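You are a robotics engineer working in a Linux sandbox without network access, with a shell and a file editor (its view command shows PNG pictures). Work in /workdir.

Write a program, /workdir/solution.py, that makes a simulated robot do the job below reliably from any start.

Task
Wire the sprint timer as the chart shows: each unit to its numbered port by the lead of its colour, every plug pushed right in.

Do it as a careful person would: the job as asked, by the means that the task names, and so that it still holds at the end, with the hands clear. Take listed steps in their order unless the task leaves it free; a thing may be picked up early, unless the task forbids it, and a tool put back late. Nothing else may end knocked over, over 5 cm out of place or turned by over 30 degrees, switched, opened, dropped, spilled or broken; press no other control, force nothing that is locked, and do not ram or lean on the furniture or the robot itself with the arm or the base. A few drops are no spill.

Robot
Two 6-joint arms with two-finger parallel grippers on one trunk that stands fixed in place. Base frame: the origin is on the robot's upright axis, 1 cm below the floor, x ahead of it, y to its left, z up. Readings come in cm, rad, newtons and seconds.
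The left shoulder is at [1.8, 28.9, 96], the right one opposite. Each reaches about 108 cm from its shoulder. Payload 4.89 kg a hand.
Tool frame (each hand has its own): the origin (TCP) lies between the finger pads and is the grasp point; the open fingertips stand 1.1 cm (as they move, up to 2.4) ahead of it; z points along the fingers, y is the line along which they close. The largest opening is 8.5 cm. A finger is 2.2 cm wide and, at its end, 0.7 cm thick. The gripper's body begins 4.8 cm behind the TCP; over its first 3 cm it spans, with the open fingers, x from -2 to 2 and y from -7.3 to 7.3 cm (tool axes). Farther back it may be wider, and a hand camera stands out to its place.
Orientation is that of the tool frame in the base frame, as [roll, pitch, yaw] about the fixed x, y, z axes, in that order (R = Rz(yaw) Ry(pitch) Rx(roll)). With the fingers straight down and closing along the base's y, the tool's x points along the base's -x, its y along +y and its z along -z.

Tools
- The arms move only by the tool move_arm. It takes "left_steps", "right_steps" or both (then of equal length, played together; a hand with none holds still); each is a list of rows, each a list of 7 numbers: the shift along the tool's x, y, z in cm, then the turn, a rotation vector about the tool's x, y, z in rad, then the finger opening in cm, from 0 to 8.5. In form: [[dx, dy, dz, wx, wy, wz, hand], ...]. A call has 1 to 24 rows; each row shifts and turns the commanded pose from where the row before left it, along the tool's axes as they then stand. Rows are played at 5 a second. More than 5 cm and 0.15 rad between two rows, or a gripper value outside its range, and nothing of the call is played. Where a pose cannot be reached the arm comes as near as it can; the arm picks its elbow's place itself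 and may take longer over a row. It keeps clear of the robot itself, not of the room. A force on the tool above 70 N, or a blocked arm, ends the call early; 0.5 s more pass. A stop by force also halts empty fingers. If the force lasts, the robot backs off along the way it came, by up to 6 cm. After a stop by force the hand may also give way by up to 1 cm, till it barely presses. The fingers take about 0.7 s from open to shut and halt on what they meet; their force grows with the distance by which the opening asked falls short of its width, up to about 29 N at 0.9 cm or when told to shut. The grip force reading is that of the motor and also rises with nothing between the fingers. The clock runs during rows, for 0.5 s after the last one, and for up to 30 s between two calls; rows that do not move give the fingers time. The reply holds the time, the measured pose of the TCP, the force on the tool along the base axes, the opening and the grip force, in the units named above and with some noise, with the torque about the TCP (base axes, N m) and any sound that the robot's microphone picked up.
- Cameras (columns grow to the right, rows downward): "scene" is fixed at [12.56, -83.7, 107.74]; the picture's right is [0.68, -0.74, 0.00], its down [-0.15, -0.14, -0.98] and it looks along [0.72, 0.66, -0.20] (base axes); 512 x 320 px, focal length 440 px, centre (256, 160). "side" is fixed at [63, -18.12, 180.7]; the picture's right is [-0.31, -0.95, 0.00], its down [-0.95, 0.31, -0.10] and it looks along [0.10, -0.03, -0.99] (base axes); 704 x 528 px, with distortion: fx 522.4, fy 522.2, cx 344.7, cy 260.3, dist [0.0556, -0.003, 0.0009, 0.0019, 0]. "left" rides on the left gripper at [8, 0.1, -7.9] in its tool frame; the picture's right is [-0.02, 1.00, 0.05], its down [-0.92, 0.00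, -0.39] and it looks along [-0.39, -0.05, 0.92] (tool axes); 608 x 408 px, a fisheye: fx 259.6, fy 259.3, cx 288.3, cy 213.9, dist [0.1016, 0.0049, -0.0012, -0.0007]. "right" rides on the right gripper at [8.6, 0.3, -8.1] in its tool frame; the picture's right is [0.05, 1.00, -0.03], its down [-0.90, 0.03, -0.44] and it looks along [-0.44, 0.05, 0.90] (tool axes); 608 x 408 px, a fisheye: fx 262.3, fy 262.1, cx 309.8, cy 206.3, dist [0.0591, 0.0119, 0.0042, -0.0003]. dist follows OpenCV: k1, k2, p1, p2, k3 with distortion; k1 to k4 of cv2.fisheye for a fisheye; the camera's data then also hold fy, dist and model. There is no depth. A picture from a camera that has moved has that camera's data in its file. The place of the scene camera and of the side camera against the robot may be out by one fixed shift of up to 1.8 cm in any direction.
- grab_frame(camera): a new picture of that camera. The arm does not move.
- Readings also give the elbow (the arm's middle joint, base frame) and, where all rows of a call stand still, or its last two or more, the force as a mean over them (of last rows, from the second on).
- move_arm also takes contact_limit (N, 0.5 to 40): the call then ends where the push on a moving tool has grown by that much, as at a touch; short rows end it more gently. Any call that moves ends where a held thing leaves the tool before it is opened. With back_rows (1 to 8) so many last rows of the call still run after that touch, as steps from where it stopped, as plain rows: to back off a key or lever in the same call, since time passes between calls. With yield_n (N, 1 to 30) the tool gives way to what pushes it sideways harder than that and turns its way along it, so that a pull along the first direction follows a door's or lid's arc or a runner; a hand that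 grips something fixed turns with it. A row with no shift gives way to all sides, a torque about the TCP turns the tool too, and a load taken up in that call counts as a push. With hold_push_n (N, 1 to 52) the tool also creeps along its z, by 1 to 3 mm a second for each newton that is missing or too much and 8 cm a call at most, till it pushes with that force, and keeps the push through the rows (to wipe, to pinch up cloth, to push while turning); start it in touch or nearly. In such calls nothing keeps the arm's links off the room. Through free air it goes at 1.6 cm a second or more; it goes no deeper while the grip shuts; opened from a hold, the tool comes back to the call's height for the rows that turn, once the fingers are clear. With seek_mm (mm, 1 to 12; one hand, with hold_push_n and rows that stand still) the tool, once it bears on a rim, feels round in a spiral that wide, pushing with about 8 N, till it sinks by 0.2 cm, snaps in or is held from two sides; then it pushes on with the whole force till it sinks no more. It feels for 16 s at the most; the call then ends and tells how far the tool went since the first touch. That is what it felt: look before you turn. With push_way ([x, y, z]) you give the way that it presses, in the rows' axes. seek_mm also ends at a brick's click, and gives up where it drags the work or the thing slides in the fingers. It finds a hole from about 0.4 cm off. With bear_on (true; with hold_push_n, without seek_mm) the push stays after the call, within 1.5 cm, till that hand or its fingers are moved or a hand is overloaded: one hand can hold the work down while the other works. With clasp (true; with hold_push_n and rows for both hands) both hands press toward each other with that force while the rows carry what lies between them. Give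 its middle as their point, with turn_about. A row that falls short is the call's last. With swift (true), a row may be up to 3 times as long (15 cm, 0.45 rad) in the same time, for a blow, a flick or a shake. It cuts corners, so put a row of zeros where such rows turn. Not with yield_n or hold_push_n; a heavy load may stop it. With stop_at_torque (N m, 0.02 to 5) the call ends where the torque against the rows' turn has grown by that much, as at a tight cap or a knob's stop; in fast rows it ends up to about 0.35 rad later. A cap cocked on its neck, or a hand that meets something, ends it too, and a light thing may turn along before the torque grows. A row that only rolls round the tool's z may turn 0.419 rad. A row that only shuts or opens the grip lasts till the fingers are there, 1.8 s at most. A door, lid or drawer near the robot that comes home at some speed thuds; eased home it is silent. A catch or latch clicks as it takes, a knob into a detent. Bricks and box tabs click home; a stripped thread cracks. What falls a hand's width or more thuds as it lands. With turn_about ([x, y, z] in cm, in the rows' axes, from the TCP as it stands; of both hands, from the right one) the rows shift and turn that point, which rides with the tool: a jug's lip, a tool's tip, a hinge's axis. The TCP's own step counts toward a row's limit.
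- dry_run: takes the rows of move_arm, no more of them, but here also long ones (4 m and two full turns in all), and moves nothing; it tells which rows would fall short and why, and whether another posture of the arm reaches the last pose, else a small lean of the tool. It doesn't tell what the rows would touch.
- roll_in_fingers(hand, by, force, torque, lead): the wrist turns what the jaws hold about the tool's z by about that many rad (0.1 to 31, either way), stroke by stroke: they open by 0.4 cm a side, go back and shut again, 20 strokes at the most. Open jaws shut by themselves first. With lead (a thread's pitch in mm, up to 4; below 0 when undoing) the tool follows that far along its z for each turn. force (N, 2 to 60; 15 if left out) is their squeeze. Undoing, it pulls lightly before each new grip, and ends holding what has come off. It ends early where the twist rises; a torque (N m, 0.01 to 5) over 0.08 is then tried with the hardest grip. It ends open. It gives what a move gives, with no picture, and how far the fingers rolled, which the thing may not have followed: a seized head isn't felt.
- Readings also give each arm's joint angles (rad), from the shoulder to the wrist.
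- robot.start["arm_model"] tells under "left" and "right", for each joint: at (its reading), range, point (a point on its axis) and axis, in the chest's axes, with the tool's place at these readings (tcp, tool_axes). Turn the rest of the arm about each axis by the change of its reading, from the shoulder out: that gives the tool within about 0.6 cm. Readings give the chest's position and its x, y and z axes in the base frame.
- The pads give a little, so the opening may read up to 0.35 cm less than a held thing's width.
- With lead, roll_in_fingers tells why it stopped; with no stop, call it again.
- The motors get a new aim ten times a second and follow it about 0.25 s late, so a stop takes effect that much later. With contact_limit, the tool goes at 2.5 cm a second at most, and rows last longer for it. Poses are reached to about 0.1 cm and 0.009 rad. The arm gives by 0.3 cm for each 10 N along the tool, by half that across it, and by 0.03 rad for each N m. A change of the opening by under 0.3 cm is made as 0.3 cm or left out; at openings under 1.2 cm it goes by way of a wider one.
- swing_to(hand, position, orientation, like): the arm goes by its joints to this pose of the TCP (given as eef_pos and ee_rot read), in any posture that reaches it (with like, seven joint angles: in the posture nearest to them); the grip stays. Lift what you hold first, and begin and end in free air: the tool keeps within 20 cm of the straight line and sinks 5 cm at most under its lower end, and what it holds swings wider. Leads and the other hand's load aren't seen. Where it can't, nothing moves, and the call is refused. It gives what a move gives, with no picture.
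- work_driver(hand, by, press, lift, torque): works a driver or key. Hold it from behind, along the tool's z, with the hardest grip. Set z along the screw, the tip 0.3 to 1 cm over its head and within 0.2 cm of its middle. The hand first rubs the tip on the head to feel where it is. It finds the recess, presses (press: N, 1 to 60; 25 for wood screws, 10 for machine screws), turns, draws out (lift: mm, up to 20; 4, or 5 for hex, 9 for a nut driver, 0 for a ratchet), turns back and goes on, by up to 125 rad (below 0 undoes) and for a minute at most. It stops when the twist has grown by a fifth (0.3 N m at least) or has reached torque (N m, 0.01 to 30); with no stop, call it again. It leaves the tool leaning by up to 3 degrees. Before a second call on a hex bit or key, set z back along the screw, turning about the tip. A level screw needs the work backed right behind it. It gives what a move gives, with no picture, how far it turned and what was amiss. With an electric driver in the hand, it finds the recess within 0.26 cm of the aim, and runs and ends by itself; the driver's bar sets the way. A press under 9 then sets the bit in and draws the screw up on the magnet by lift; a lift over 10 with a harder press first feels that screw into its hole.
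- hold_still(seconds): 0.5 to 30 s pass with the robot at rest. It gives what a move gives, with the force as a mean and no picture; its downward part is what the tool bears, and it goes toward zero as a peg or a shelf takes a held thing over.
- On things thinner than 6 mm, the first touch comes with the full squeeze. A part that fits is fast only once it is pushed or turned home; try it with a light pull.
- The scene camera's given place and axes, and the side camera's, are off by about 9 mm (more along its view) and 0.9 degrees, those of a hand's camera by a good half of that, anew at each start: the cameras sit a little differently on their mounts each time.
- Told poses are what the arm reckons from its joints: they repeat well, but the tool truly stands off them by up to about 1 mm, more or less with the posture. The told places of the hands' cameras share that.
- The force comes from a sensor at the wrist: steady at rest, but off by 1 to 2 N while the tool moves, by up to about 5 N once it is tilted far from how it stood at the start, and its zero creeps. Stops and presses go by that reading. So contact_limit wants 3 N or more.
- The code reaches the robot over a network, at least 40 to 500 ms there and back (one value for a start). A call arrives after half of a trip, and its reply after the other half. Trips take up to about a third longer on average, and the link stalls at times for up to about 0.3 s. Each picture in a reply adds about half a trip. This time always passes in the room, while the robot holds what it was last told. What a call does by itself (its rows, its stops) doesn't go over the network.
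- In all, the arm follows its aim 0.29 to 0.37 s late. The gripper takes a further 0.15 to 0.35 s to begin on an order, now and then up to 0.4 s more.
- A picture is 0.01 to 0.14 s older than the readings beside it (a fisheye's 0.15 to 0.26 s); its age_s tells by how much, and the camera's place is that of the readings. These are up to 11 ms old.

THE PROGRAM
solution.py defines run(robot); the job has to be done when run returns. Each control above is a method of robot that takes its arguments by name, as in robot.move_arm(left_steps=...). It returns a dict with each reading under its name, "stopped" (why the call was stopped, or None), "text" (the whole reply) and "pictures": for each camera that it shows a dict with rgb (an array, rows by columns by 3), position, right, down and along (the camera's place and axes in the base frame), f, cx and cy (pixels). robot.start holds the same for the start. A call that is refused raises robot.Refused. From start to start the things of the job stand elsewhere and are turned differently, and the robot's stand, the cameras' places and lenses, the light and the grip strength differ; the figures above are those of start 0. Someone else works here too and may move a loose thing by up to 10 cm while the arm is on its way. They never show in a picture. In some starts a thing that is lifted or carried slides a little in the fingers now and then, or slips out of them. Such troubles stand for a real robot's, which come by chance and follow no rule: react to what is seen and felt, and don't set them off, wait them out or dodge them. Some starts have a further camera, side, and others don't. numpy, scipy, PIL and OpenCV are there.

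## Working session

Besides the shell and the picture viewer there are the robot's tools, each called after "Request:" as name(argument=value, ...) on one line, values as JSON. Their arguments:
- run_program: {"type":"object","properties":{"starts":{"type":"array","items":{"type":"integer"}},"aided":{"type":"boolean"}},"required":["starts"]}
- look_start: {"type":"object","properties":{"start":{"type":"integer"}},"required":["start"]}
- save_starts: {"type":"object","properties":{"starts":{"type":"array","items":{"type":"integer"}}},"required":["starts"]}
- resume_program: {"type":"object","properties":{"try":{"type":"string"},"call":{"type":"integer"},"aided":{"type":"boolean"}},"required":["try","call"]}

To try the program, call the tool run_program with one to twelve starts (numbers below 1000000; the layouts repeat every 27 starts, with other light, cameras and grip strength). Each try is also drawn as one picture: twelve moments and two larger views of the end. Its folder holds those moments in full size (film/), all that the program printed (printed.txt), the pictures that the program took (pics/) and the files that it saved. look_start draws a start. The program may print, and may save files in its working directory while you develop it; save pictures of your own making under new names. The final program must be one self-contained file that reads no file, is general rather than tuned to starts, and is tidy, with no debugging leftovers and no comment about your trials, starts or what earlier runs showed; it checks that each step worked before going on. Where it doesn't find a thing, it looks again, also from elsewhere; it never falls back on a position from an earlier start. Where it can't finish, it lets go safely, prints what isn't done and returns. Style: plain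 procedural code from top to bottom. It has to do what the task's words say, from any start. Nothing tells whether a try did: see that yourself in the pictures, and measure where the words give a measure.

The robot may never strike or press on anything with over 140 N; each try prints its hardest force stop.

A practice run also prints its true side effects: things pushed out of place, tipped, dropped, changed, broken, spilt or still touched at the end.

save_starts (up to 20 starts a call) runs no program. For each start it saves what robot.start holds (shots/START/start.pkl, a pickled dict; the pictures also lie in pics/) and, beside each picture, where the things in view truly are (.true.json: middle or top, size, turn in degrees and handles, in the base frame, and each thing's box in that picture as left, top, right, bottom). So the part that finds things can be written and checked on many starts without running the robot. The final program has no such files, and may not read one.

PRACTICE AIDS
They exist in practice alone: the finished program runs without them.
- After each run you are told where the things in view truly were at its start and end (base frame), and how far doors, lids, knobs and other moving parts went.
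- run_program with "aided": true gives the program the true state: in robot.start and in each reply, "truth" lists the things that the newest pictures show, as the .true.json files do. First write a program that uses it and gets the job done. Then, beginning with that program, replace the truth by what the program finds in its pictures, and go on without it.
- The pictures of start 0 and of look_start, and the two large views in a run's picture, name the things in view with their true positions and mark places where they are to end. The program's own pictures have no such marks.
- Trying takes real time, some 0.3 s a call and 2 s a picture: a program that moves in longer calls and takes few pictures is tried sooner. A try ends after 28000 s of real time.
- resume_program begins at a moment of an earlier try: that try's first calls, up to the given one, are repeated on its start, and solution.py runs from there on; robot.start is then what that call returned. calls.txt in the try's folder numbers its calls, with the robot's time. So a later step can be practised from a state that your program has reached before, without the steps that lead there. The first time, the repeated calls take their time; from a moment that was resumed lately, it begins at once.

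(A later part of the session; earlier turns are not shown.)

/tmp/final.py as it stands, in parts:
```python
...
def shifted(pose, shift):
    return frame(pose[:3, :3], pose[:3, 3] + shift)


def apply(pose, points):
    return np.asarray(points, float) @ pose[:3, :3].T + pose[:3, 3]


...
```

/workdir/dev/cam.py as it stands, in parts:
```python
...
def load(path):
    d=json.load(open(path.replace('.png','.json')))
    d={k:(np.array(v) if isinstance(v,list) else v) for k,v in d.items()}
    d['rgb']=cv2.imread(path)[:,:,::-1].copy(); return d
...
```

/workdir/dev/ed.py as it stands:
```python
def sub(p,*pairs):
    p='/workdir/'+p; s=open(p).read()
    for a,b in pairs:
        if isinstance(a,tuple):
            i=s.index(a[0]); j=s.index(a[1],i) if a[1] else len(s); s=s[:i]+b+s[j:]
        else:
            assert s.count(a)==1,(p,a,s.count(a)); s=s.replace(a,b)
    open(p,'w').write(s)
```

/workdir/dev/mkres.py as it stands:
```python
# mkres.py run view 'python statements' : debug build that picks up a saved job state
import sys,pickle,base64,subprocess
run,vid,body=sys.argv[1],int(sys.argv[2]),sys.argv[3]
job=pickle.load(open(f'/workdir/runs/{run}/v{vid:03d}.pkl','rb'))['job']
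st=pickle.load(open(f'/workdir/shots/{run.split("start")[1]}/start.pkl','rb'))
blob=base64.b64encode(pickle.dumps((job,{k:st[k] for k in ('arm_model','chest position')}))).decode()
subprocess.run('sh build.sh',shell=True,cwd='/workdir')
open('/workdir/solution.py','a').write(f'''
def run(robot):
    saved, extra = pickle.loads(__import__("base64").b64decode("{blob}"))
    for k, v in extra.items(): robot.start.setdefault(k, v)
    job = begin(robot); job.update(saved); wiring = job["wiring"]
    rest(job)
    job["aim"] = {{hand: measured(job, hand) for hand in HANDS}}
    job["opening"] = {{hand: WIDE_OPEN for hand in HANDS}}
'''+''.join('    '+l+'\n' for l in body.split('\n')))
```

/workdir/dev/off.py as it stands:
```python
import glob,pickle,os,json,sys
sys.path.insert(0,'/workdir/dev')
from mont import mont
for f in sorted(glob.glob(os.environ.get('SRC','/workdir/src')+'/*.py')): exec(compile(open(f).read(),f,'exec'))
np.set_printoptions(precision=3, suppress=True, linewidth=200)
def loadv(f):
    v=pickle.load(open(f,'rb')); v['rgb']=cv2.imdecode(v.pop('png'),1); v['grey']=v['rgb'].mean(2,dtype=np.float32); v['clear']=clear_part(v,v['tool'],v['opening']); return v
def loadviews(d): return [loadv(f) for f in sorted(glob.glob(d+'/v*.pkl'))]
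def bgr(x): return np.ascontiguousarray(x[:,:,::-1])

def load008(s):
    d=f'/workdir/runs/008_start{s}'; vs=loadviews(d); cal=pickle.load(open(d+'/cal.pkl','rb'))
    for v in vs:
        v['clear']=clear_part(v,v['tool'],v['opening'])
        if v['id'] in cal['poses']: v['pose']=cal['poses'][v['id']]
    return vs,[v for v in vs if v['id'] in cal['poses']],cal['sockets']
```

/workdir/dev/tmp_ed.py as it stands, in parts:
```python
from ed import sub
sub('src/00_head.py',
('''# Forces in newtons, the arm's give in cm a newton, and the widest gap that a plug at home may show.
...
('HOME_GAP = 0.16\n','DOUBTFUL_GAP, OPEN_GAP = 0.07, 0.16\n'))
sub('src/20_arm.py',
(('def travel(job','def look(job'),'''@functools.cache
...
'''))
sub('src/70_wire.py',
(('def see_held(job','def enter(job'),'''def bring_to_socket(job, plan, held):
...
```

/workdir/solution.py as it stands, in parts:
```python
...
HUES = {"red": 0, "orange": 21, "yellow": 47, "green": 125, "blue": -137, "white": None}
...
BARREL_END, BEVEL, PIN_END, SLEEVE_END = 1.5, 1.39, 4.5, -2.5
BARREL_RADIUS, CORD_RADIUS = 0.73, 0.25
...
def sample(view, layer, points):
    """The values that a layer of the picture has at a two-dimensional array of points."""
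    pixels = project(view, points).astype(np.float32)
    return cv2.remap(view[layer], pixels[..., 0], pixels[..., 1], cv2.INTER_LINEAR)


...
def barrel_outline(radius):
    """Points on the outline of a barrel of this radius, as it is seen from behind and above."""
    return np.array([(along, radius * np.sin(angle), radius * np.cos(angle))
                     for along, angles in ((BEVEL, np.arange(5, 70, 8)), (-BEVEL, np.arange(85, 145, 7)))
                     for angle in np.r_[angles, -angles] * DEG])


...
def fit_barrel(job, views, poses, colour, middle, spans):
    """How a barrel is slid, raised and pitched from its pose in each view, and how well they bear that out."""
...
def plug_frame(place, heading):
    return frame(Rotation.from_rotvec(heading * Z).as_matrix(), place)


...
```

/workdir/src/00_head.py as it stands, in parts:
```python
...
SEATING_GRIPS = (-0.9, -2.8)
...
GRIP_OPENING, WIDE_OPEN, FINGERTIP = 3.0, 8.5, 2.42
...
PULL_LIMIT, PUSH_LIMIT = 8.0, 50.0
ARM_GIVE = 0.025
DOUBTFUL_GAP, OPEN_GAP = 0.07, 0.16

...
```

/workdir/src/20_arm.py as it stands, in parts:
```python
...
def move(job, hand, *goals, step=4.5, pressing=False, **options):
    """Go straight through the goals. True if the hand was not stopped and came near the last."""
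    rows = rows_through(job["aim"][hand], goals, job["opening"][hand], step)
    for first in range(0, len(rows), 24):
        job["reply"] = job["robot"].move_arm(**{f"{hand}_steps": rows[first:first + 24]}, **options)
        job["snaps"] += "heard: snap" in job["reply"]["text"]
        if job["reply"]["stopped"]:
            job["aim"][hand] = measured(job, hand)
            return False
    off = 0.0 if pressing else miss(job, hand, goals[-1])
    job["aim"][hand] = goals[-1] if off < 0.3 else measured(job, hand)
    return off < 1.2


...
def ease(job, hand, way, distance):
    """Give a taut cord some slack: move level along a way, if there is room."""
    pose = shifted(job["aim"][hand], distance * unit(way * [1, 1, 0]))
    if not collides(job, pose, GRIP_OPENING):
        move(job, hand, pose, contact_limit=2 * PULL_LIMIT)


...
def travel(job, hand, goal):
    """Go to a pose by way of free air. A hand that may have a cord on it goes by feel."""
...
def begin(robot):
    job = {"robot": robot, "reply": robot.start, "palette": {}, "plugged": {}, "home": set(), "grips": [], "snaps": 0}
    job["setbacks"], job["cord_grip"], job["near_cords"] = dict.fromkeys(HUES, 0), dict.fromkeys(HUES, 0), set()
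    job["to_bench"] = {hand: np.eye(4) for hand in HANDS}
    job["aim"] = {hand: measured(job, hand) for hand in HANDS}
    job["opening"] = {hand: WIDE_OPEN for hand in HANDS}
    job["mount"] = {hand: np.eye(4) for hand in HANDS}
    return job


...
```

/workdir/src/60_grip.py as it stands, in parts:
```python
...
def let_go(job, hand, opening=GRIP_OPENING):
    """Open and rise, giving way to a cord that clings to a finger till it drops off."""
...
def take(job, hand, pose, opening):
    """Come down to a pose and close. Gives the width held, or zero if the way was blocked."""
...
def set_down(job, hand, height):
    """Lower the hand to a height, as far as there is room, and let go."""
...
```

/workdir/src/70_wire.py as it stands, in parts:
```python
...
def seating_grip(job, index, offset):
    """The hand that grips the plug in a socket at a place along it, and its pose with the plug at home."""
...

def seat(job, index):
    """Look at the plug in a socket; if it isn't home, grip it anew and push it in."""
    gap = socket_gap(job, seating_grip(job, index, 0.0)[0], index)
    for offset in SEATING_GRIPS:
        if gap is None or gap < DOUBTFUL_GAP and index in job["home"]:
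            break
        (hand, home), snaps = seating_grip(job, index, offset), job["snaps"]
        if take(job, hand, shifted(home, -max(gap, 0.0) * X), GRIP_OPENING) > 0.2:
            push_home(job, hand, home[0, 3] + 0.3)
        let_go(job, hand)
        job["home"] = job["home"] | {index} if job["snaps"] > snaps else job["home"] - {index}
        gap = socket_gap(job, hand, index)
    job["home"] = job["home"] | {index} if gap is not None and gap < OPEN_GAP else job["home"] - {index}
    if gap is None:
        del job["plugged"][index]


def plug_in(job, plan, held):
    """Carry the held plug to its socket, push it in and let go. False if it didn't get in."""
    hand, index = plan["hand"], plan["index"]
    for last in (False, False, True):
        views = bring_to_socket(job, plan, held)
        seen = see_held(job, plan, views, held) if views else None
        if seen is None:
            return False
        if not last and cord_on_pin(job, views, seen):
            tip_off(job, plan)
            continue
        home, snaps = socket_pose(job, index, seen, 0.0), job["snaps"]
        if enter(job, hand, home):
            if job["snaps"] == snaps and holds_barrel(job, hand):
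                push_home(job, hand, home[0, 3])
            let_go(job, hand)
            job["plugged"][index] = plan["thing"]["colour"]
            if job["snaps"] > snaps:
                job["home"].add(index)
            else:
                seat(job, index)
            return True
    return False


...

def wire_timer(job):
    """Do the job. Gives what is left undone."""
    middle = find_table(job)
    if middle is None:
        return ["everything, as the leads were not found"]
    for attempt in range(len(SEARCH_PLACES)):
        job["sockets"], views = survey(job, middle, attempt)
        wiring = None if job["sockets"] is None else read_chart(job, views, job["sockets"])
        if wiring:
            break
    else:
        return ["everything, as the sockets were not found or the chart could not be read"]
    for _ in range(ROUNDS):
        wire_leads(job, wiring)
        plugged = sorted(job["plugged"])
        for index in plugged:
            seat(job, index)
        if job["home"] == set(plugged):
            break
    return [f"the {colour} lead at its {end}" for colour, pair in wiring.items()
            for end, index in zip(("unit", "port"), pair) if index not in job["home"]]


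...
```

```bash
cd /workdir/dev && python - <<'E'
from ed import sub
sub('src/70_wire.py',('''def plug_in(job, plan, held):''','''def comb_down(job, index):
    """Run the open fingertips down the face on both sides of a plug, to free a cord that is caught under its pin."""
    hand, pose = seating_grip(job, index, 0.0)
    pose = shifted(pose, -(apply(pose, [-1.1, 0.0, FINGERTIP])[0] + 0.2) * X)
    job["opening"][hand] = GRIP_OPENING
    job["near_cords"].add(hand)
    if travel(job, hand, shifted(pose, 2 * Z - X)):
        move(job, hand, shifted(pose, 2 * Z), shifted(pose, -2 * Z), step=0.2, contact_limit=2 * PULL_LIMIT)
    let_go(job, hand)


def unplug(job, index):
    """Draw a plug out of its socket and lay it down, so that a cord that lies on its pin drops off."""
    hand, pose = seating_grip(job, index, SEATING_GRIPS[0])
    if take(job, hand, pose, GRIP_OPENING) > 0.2:
        if move(job, hand, shifted(pose, -4 * X), step=0.25):
            ease(job, hand, -X, 7.0)
    set_down(job, hand, FINGERTIP + 0.5)


def plug_in(job, plan, held):'''),
('''            else:
                seat(job, index)
            return True
''','''            else:
                seat(job, index)
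            for remedy in (comb_down, unplug):
                if job["snaps"] == snaps and index in job["plugged"]:
                    job["home"].discard(index)
                    remedy(job, index)
                    seat(job, index)
            return True
'''))
E
cd .. && tail -2 runs/037_start544/calls.txt && python dev/mkres.py 037_start544 58 'job["home"].discard(8)
comb_down(job, 8)
seat(job, 8)
print(sorted(job["plugged"]), job["home"], job["snaps"])'
```

```text
965 2615.0 s hold_still
966 2615.2 s grab_frame
```

Request:
resume_program(try="037_start544", call=966)

```text
start 544: the program ran to its end; ended at 2673 s after 29 calls; force stops 1, the hardest at 72 N; side effects: none; picture: runs/038_start544/film.png
truly, at the start (base frame, cm): green lead middle [51.1, -9.7, 72.3]; green plug middle [50.9, 7.3, 75.2], turned -14.0 degrees; green plug middle [54.9, 6.3, 75.2], turned -12.0 degrees; red lead middle [52.8, 46.0, 75.0]; red plug middle [55.6, 28.6, 75.2], turned -166.0 degrees; red plug middle [59.8, 30.1, 75.2], turned -162.0 degrees; yellow lead middle [51.4, 46.9, 75.1]; yellow plug middle [47.5, 30.0, 75.2], turned 173.0 degrees; yellow plug middle [51.5, 29.4, 75.2], turned 174.0 degrees; white lead middle [77.6, -6.5, 74.8]; white plug middle [71.0, 9.6, 75.2], turned 16.0 degrees; white plug middle [74.9, 10.7, 75.2], turned 16.0 degrees; blue lead middle [57.6, 44.4, 74.9]; blue plug middle [66.6, 29.0, 75.2], turned -146.0 degrees; blue plug middle [69.5, 32.2, 75.2], turned -142.0 degrees; orange lead middle [63.7, -17.6, 74.8]
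truly, at the end (base frame, cm): green lead middle [56.2, 37.8, 76.4]; green plug middle [67.9, 56.5, 78.5], turned -109.0 degrees; green plug middle [74.3, 26.3, 78.5], turned -77.0 degrees; red lead middle [67.1, 30.4, 78.8]; red plug middle [69.9, 47.2, 78.5], turned 103.0 degrees; red plug middle [73.7, 30.7, 78.5], turned -78.0 degrees; yellow lead middle [69.2, 22.8, 77.5]; yellow plug middle [76.5, 17.8, 78.5], turned -78.0 degrees; yellow plug middle [72.1, 38.0, 78.5], turned -77.0 degrees; white lead middle [76.4, -2.5, 77.6]; white plug middle [78.4, 9.2, 78.5], turned -77.0 degrees; white plug middle [80.0, 1.9, 78.5], turned 103.0 degrees; blue lead middle [68.4, 9.2, 76.9]; blue plug middle [82.2, -7.4, 78.5], turned -78.0 degrees; blue plug middle [77.5, 13.5, 78.5], turned -79.0 degrees; orange lead middle [65.6, 0.8, 75.9]
[0, 1, 2, 3, 4, 5, 6, 7, 8, 9, 10, 11] {0, 1, 2, 3, 4, 5, 6, 7, 8, 9, 10, 11} 3
```

```bash
cd /workdir && grep -v travel runs/038_start544/log.txt | sed "s/\['stops so far[^]]*\]//; s/ a=\[[^]]*\]//" | cut -c1-130
```

```text
   mv l ok comb_down 16.0 miss=0.14 t=2629.7 p=[-1.73, 11.55, 3.77] F=[-1.2, 2.0, 0.4] w=2.94 g=0.3  
   mv l ok grip  miss=0.13 t=2630.7 p=[-1.72, 11.55, 3.78] F=[-1.1, 2.1, 0.2] w=2.94 g=0.2  
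   mv l ok let_go 16.0 miss=0.16 t=2632.6 p=[-2.32, 11.58, 6.72] F=[-0.6, 1.8, -0.9] w=2.94 g=0.2  
   mv l ok let_go 5 miss=0.16 t=2636.8 p=[-2.29, 11.52, 15.39] F=[-0.2, 1.8, -0.9] w=2.94 g=0.1  
   look 1 left socket_gap 2642.7
GAP -0.08,-0.01,-1,s0.88
   mv l ok settle  miss=0.11 t=2650.7 p=[-3.52, 11.51, 8.74] F=[-0.5, 2.0, -0.4] w=3.04 g=0.0  
   mv l ok take 6 miss=0.12 t=2653.1 p=[-2.9, 11.53, 5.78] F=[-0.5, 2.1, -0.5] w=3.04 g=0.0  
   mv l ok grip  miss=0.11 t=2654.6 p=[-2.9, 11.52, 5.77] F=[-0.7, 1.4, -0.5] w=1.41 g=39.5  
TAKE w1.41
   mv l ok push_home  miss=0.15 t=2655.6 p=[-2.9, 11.52, 5.77] F=[-0.7, 1.1, -0.8] w=1.41 g=38.9  
   mv l ok push_home  miss=0.41 t=2656.7 p=[-2.89, 11.5, 5.78] F=[-11.7, 1.4, 1.3] w=1.41 g=38.8  
   mv l ok push_home  miss=0.67 t=2657.9 p=[-2.86, 11.49, 5.78] F=[-19.1, 2.5, 3.0] w=1.34 g=39.1  
   mv l ok push_home  miss=0.72 t=2659.0 p=[-2.61, 11.5, 5.8] F=[-20.9, 1.5, 2.3] w=1.34 g=39.1  ['heard: snap', 'stops so far: 1,
   mv l ok push_home  miss=0.23 t=2660.0 p=[-2.62, 11.51, 5.77] F=[-6.4, 0.5, -0.5] w=1.34 g=38.8  
   mv l ok grip  miss=0.23 t=2661.7 p=[-2.62, 11.51, 5.77] F=[-0.6, 2.1, -0.8] w=3.04 g=0.1  
   mv l ok let_go 16.0 miss=0.09 t=2663.7 p=[-3.03, 11.48, 8.73] F=[-0.0, 2.2, -1.1] w=3.04 g=0.1  
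   mv l ok let_go 5 miss=0.09 t=2667.2 p=[-3.06, 11.48, 15.46] F=[-0.4, 1.8, -1.1] w=3.04 g=0.1  
   look 2 left socket_gap 2672.8
GAP 0.00,0.02,-1,s0.83
```

```bash
cd /workdir && cat src/*.py > solution.py; cd dev && cat > t55.py <<'E'
from t8 import *
from multiprocessing import Pool
def one(f):
    d=pickle.load(open(f,'rb'))
    if d['by']!='socket_gap': return None
    v=loadv(f); job=v['job']; i=job['checked']; c=job['plugged'][i]; home=plug_frame(job['sockets'][i]-BARREL_END*X,0.0)
    slip,s=fit_barrel(job,[v],[home],c,(-1.2,0,0),(1.6,0.05,0.01))
    gaps=np.arange(-0.4,0.81,0.02); out=[]
    o=[barrel_outline(BARREL_RADIUS)[None]+np.outer(-gaps,X)[:,None]+np.outer(np.sign(barrel_outline(1)[:,0])*e,X)[None] for e in (-0.07,0.07)]
    inner,outer=(sample(v,'shade',apply(home,x)) for x in o); d=inner-outer; front=barrel_outline(1)[:,0]>0
    fr,bk=(gaps[np.argmax(d[:,m].mean(1))] for m in (front,~front))
    return f.split('runs/')[1],c,i in job['home'],round(-slip[0,3],2),round(float(s),2),round(fr,2),round(bk,2)
if __name__=='__main__':
    fs=sorted(glob.glob('../runs/029_*/v*.pkl')+glob.glob('../runs/032_*/v*.pkl')+glob.glob('../runs/03[78]_*/v*.pkl'))
    r=[x for x in Pool(4).map(one,fs,8) if x]; pickle.dump(r,open('/tmp/gaps.pkl','wb'))
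    for x in r:
        if x[0][:3] in('037','038'): print(x)
    for c in HUES:
        a=np.array([x[3:] for x in r if x[2] and x[1]==c and x[0][:3] in ('029','032')]); print(c,len(a),[np.percentile(a[:,k],[2,16,50,84,98]).round(2).tolist() for k in (0,2,3)])
E
python t55.py | sed 's/np.float64//g'
```

```text
('037_start544/v056.pkl', 'red', False, (1.09), 0.91, (0.8), (0.54))
('037_start544/v057.pkl', 'red', False, (0.05), 0.88, (0.14), (0.22))
('037_start544/v058.pkl', 'red', False, (0.08), 0.88, (0.14), (0.22))
('038_start544/v001.pkl', 'red', False, (0.08), 0.88, (0.16), (0.22))
('038_start544/v002.pkl', 'red', True, (-0.0), 0.83, (-0.04), (-0.02))
red 49 [[-0.03, -0.0, 0.0, 0.0, 0.03], [-0.08, -0.06, -0.02, 0.06, 0.1], [-0.02, 0.0, 0.04, 0.12, 0.18]]
orange 49 [[-0.03, -0.0, 0.0, 0.01, 0.05], [-0.08, -0.04, -0.02, 0.06, 0.1], [-0.02, 0.02, 0.06, 0.12, 0.2]]
yellow 46 [[-0.03, 0.0, -0.0, 0.02, 0.03], [-0.1, -0.08, -0.03, 0.04, 0.08], [-0.02, 0.0, 0.05, 0.12, 0.18]]
green 49 [[-0.03, -0.0, 0.0, 0.03, 0.03], [-0.18, -0.07, -0.02, 0.04, 0.12], [-0.02, 0.0, 0.08, 0.15, 0.2]]
blue 51 [[-0.03, -0.03, 0.0, 0.0, 0.03], [-0.12, -0.06, -0.04, 0.0, 0.08], [-0.04, 0.0, 0.04, 0.1, 0.6]]
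white 49 [[-0.11, -0.03, 0.0, 0.0, 0.03], [-0.18, -0.16, -0.12, -0.08, 0.02], [-0.11, -0.04, 0.0, 0.06, 0.16]]
```

```bash
cd /workdir && for f in runs/0*/log.txt; do s=$(grep -c 'heard: snap' $f); p=$(grep -c 'heard: pop' $f); if [ $s -gt 12 -o $p -gt 0 ]; then echo $f $s $p; fi; done; grep -h 'heard: pop' runs/0*/log.txt | cut -c1-160; python - <<'E'
import pickle,numpy as np
r=pickle.load(open('/tmp/gaps.pkl','rb'))
a=np.array([x[3] for x in r if x[2]]); print(len(a),[(t,int((a>=t).sum())) for t in (0.02,0.03,0.04,0.05,0.06,0.07)])
print([(x[0],x[1],float(x[3])) for x in r if x[2] and x[3]>=0.04])
E
```

```text
runs/032_start222/log.txt 13 1
   mv l ok drag 13.5 miss=0.05 t=2743.5 p=[-21.89, -20.05, 3.58] a=[-52.6, 0.1, -0.1] F=[-0.8, 0.5, 1.8] w=0.24 g=28.2  ['heard: pop']
294 [(0.02, 44), (0.03, 44), (0.04, 3), (0.05, 3), (0.06, 1), (0.07, 1)]
[('032_start222/v172.pkl', 'orange', 0.05), ('032_start223/v124.pkl', 'green', 0.05), ('032_start237/v116.pkl', 'orange', 0.08)]
```

```bash
cd /workdir/dev && python - <<'E'
from ed import sub
sub('src/00_head.py',("DOUBTFUL_GAP, OPEN_GAP = 0.07, 0.16","DOUBTFUL_GAP, OPEN_GAP = 0.04, 0.16"))
sub('src/20_arm.py',('''        job["snaps"] += "heard: snap" in job["reply"]["text"]
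''','''        heard = job["reply"]["text"].partition("heard:")[2].partition("\\n")[0]
        job["snaps"] += heard.count("snap")
        job["pops"] += heard.count("pop")
'''),
(''', "grips": [], "snaps": 0}
''',''', "grips": []}
    job["snaps"] = job["pops"] = 0
'''))
sub('src/70_wire.py',('''def wire_timer(job):''','''def inspect(job):
    """Look at every plug and seat it if need be. While one that was heard to pop isn't found, push them all."""
    for index in sorted(job["plugged"]):
        seat(job, index)
    for index in sorted(job["home"]):
        if job["snaps"] - job["pops"] < len(job["home"]):
            job["home"].discard(index)
            seat(job, index)


def wire_timer(job):'''),
('''        plugged = sorted(job["plugged"])
        for index in plugged:
            seat(job, index)
        if job["home"] == set(plugged):
''','''        plugged = set(job["plugged"])
        inspect(job)
        if job["home"] == plugged:
'''))
E
cd .. && python dev/mkres.py 037_start544 58 'job["home"].discard(8)
job["snaps"], job["pops"] = 11, 1
unplug(job, 8)
seat(job, 8)
print(sorted(job["plugged"]), job["home"], job["snaps"])
wire_leads(job, wiring)
print(sorted(job["plugged"]), job["home"], job["snaps"])
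inspect(job)
print(sorted(job["plugged"]), job["home"], job["snaps"], job["pops"])'
```

```text
(no output)
```

Request:
resume_program(try="037_start544", call=966)

```text
start 544: the program ran to its end; ended at 2897 s after 131 calls; force stops 0; side effects: none; picture: runs/039_start544/film.png
truly, at the start (base frame, cm): green lead middle [51.1, -9.7, 72.3]; green plug middle [50.9, 7.3, 75.2], turned -14.0 degrees; green plug middle [54.9, 6.3, 75.2], turned -12.0 degrees; red lead middle [52.8, 46.0, 75.0]; red plug middle [55.6, 28.6, 75.2], turned -166.0 degrees; red plug middle [59.8, 30.1, 75.2], turned -162.0 degrees; yellow lead middle [51.4, 46.9, 75.1]; yellow plug middle [47.5, 30.0, 75.2], turned 173.0 degrees; yellow plug middle [51.5, 29.4, 75.2], turned 174.0 degrees; white lead middle [77.6, -6.5, 74.8]; white plug middle [71.0, 9.6, 75.2], turned 16.0 degrees; white plug middle [74.9, 10.7, 75.2], turned 16.0 degrees; blue lead middle [57.6, 44.4, 74.9]; blue plug middle [66.6, 29.0, 75.2], turned -146.0 degrees; blue plug middle [69.5, 32.2, 75.2], turned -142.0 degrees; orange lead middle [63.7, -17.6, 74.8]
truly, at the end (base frame, cm): green lead middle [56.3, 37.8, 76.5]; green plug middle [67.9, 56.5, 78.5], turned -103.0 degrees; green plug middle [74.5, 26.4, 78.5], turned -78.0 degrees; red lead middle [65.5, 30.0, 78.7]; red plug middle [69.9, 47.2, 78.5], turned 103.0 degrees; red plug middle [73.7, 30.7, 78.5], turned 106.0 degrees; yellow lead middle [68.8, 22.4, 77.4]; yellow plug middle [76.5, 17.8, 78.5], turned -78.0 degrees; yellow plug middle [72.1, 38.0, 78.5], turned -78.0 degrees; white lead middle [76.4, -2.5, 77.6]; white plug middle [78.4, 9.2, 78.5], turned -77.0 degrees; white plug middle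 [80.0, 1.9, 78.5], turned 103.0 degrees; blue lead middle [68.0, 8.4, 76.8]; blue plug middle [82.2, -7.4, 78.5], turned -78.0 degrees; blue plug middle [77.5, 13.5, 78.5], turned -79.0 degrees; orange lead middle [65.5, 0.8, 76.0]
[0, 1, 2, 3, 4, 5, 6, 7, 9, 10, 11] {0, 1, 2, 3, 4, 5, 6, 7, 9, 10, 11} 11
[0, 1, 2, 3, 4, 5, 6, 7, 8, 9, 10, 11] {0, 1, 2, 3, 4, 5, 6, 7, 8, 9, 10, 11} 12
[0, 1, 2, 3, 4, 5, 6, 7, 8, 9, 10, 11] {0, 1, 2, 3, 4, 5, 6, 7, 8, 9, 10, 11} 13 1
```

```bash
cd /workdir && cat src/*.py > solution.py; grep -E 'unplug|comb|heard|ease|set_down' runs/039_start544/log.txt | sed "s/'stops so far[^]]*\]//; s/ a=\[[^]]*\]//" | cut -c1-130; grep -E '^(CORD|TAKE|PLAN|LAY|FIT|GAP)' runs/039_start544/log.txt | cut -c1-40 | tr '\n' ';'
```

```text
   mv l ok unplug  miss=0.12 t=2630.7 p=[-6.75, 11.54, 5.78] F=[-0.3, 2.0, -0.4] w=1.34 g=39.1  [
   mv l ok ease 16.0 miss=0.48 t=2634.2 p=[-13.43, 11.77, 5.82] F=[8.0, 11.1, -0.7] w=1.34 g=38.9  [
   mv l NO set_down 5 miss=0.40 t=2636.4 p=[-13.29, 12.02, 3.29] F=[5.9, 7.6, 1.1] w=1.34 g=39.3 nd): the force on the tool change
   mv l ok ease 16.0 miss=0.34 t=2645.5 p=[-11.24, 14.63, 9.19] F=[-0.5, 1.4, -0.6] w=3.01 g=0.1  [
   mv l ok push_home  miss=0.62 t=2762.8 p=[-2.52, 11.49, 5.87] F=[-21.6, 3.5, 2.7] w=1.34 g=38.6  ['heard: snap', 
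   mv l ok push_home  miss=0.42 t=2843.9 p=[-2.62, 7.1, 5.89] F=[-17.6, 3.2, 4.6] w=1.34 g=38.2  ['heard: snap', 
TAKE w1.34;GAP 0.00,0.00,-0,s-0.00;GAP 0.00,0.00,0,s0.00;PLAN red(-10,12,21)s0.99>8 l FIRM c0 o0.;TAKE w1.34;FIT 0.00,0.88,-20,s0.86;GAP -0.29,-0.06,-1,s0.89;TAKE w1.41;GAP 0.03,0.06,-0,s0.84;GAP 0.00,-0.01,-1,s0.80;GAP 0.00,0.02,-1,s0.75;GAP -0.03,-0.00,1,s0.85;GAP 0.00,0.04,0,s0.92;GAP 0.03,0.04,-1,s0.78;GAP -0.03,-0.03,-0,s0.82;GAP 0.03,0.01,-0,s0.81;GAP -0.13,-0.06,-1,s0.86;TAKE w1.41;GAP 0.00,-0.04,-1,s0.85;GAP 0.03,0.04,-1,s0.84;GAP 0.00,0.02,-1,s0.85;GAP -0.03,-0.04,-1,s0.87;GAP 0.03,0.03,-0,s0.82;
```

```bash
cd /workdir && cat src/*.py > solution.py && cp -r src old/src040 && awk 'length>120{print FILENAME": "FNR}' solution.py; python - <<'E'
import ast,builtins
t=ast.parse(open('/workdir/solution.py').read())
loads={n.id for n in ast.walk(t) if isinstance(n,ast.Name) and isinstance(n.ctx,ast.Load)}
stores={n.id for n in ast.walk(t) if isinstance(n,ast.Name) and not isinstance(n.ctx,ast.Load)}|{n.name for n in ast.walk(t) if isinstance(n,(ast.FunctionDef,ast.ExceptHandler))}|{n.arg for n in ast.walk(t) if isinstance(n,ast.arg)}|{(a.asname or a.name) for n in ast.walk(t) if isinstance(n,(ast.Import,ast.ImportFrom)) for a in n.names}
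print('unused',stores-loads,'undefined',loads-stores-set(dir(builtins)))
E
grep -n -E 'open\(|pickle|print\(' solution.py
```

```text
unused {'run', '_'} undefined set()
1526:    print("Not done: " + "; ".join(undone) if undone else "All plugs are home.")
```

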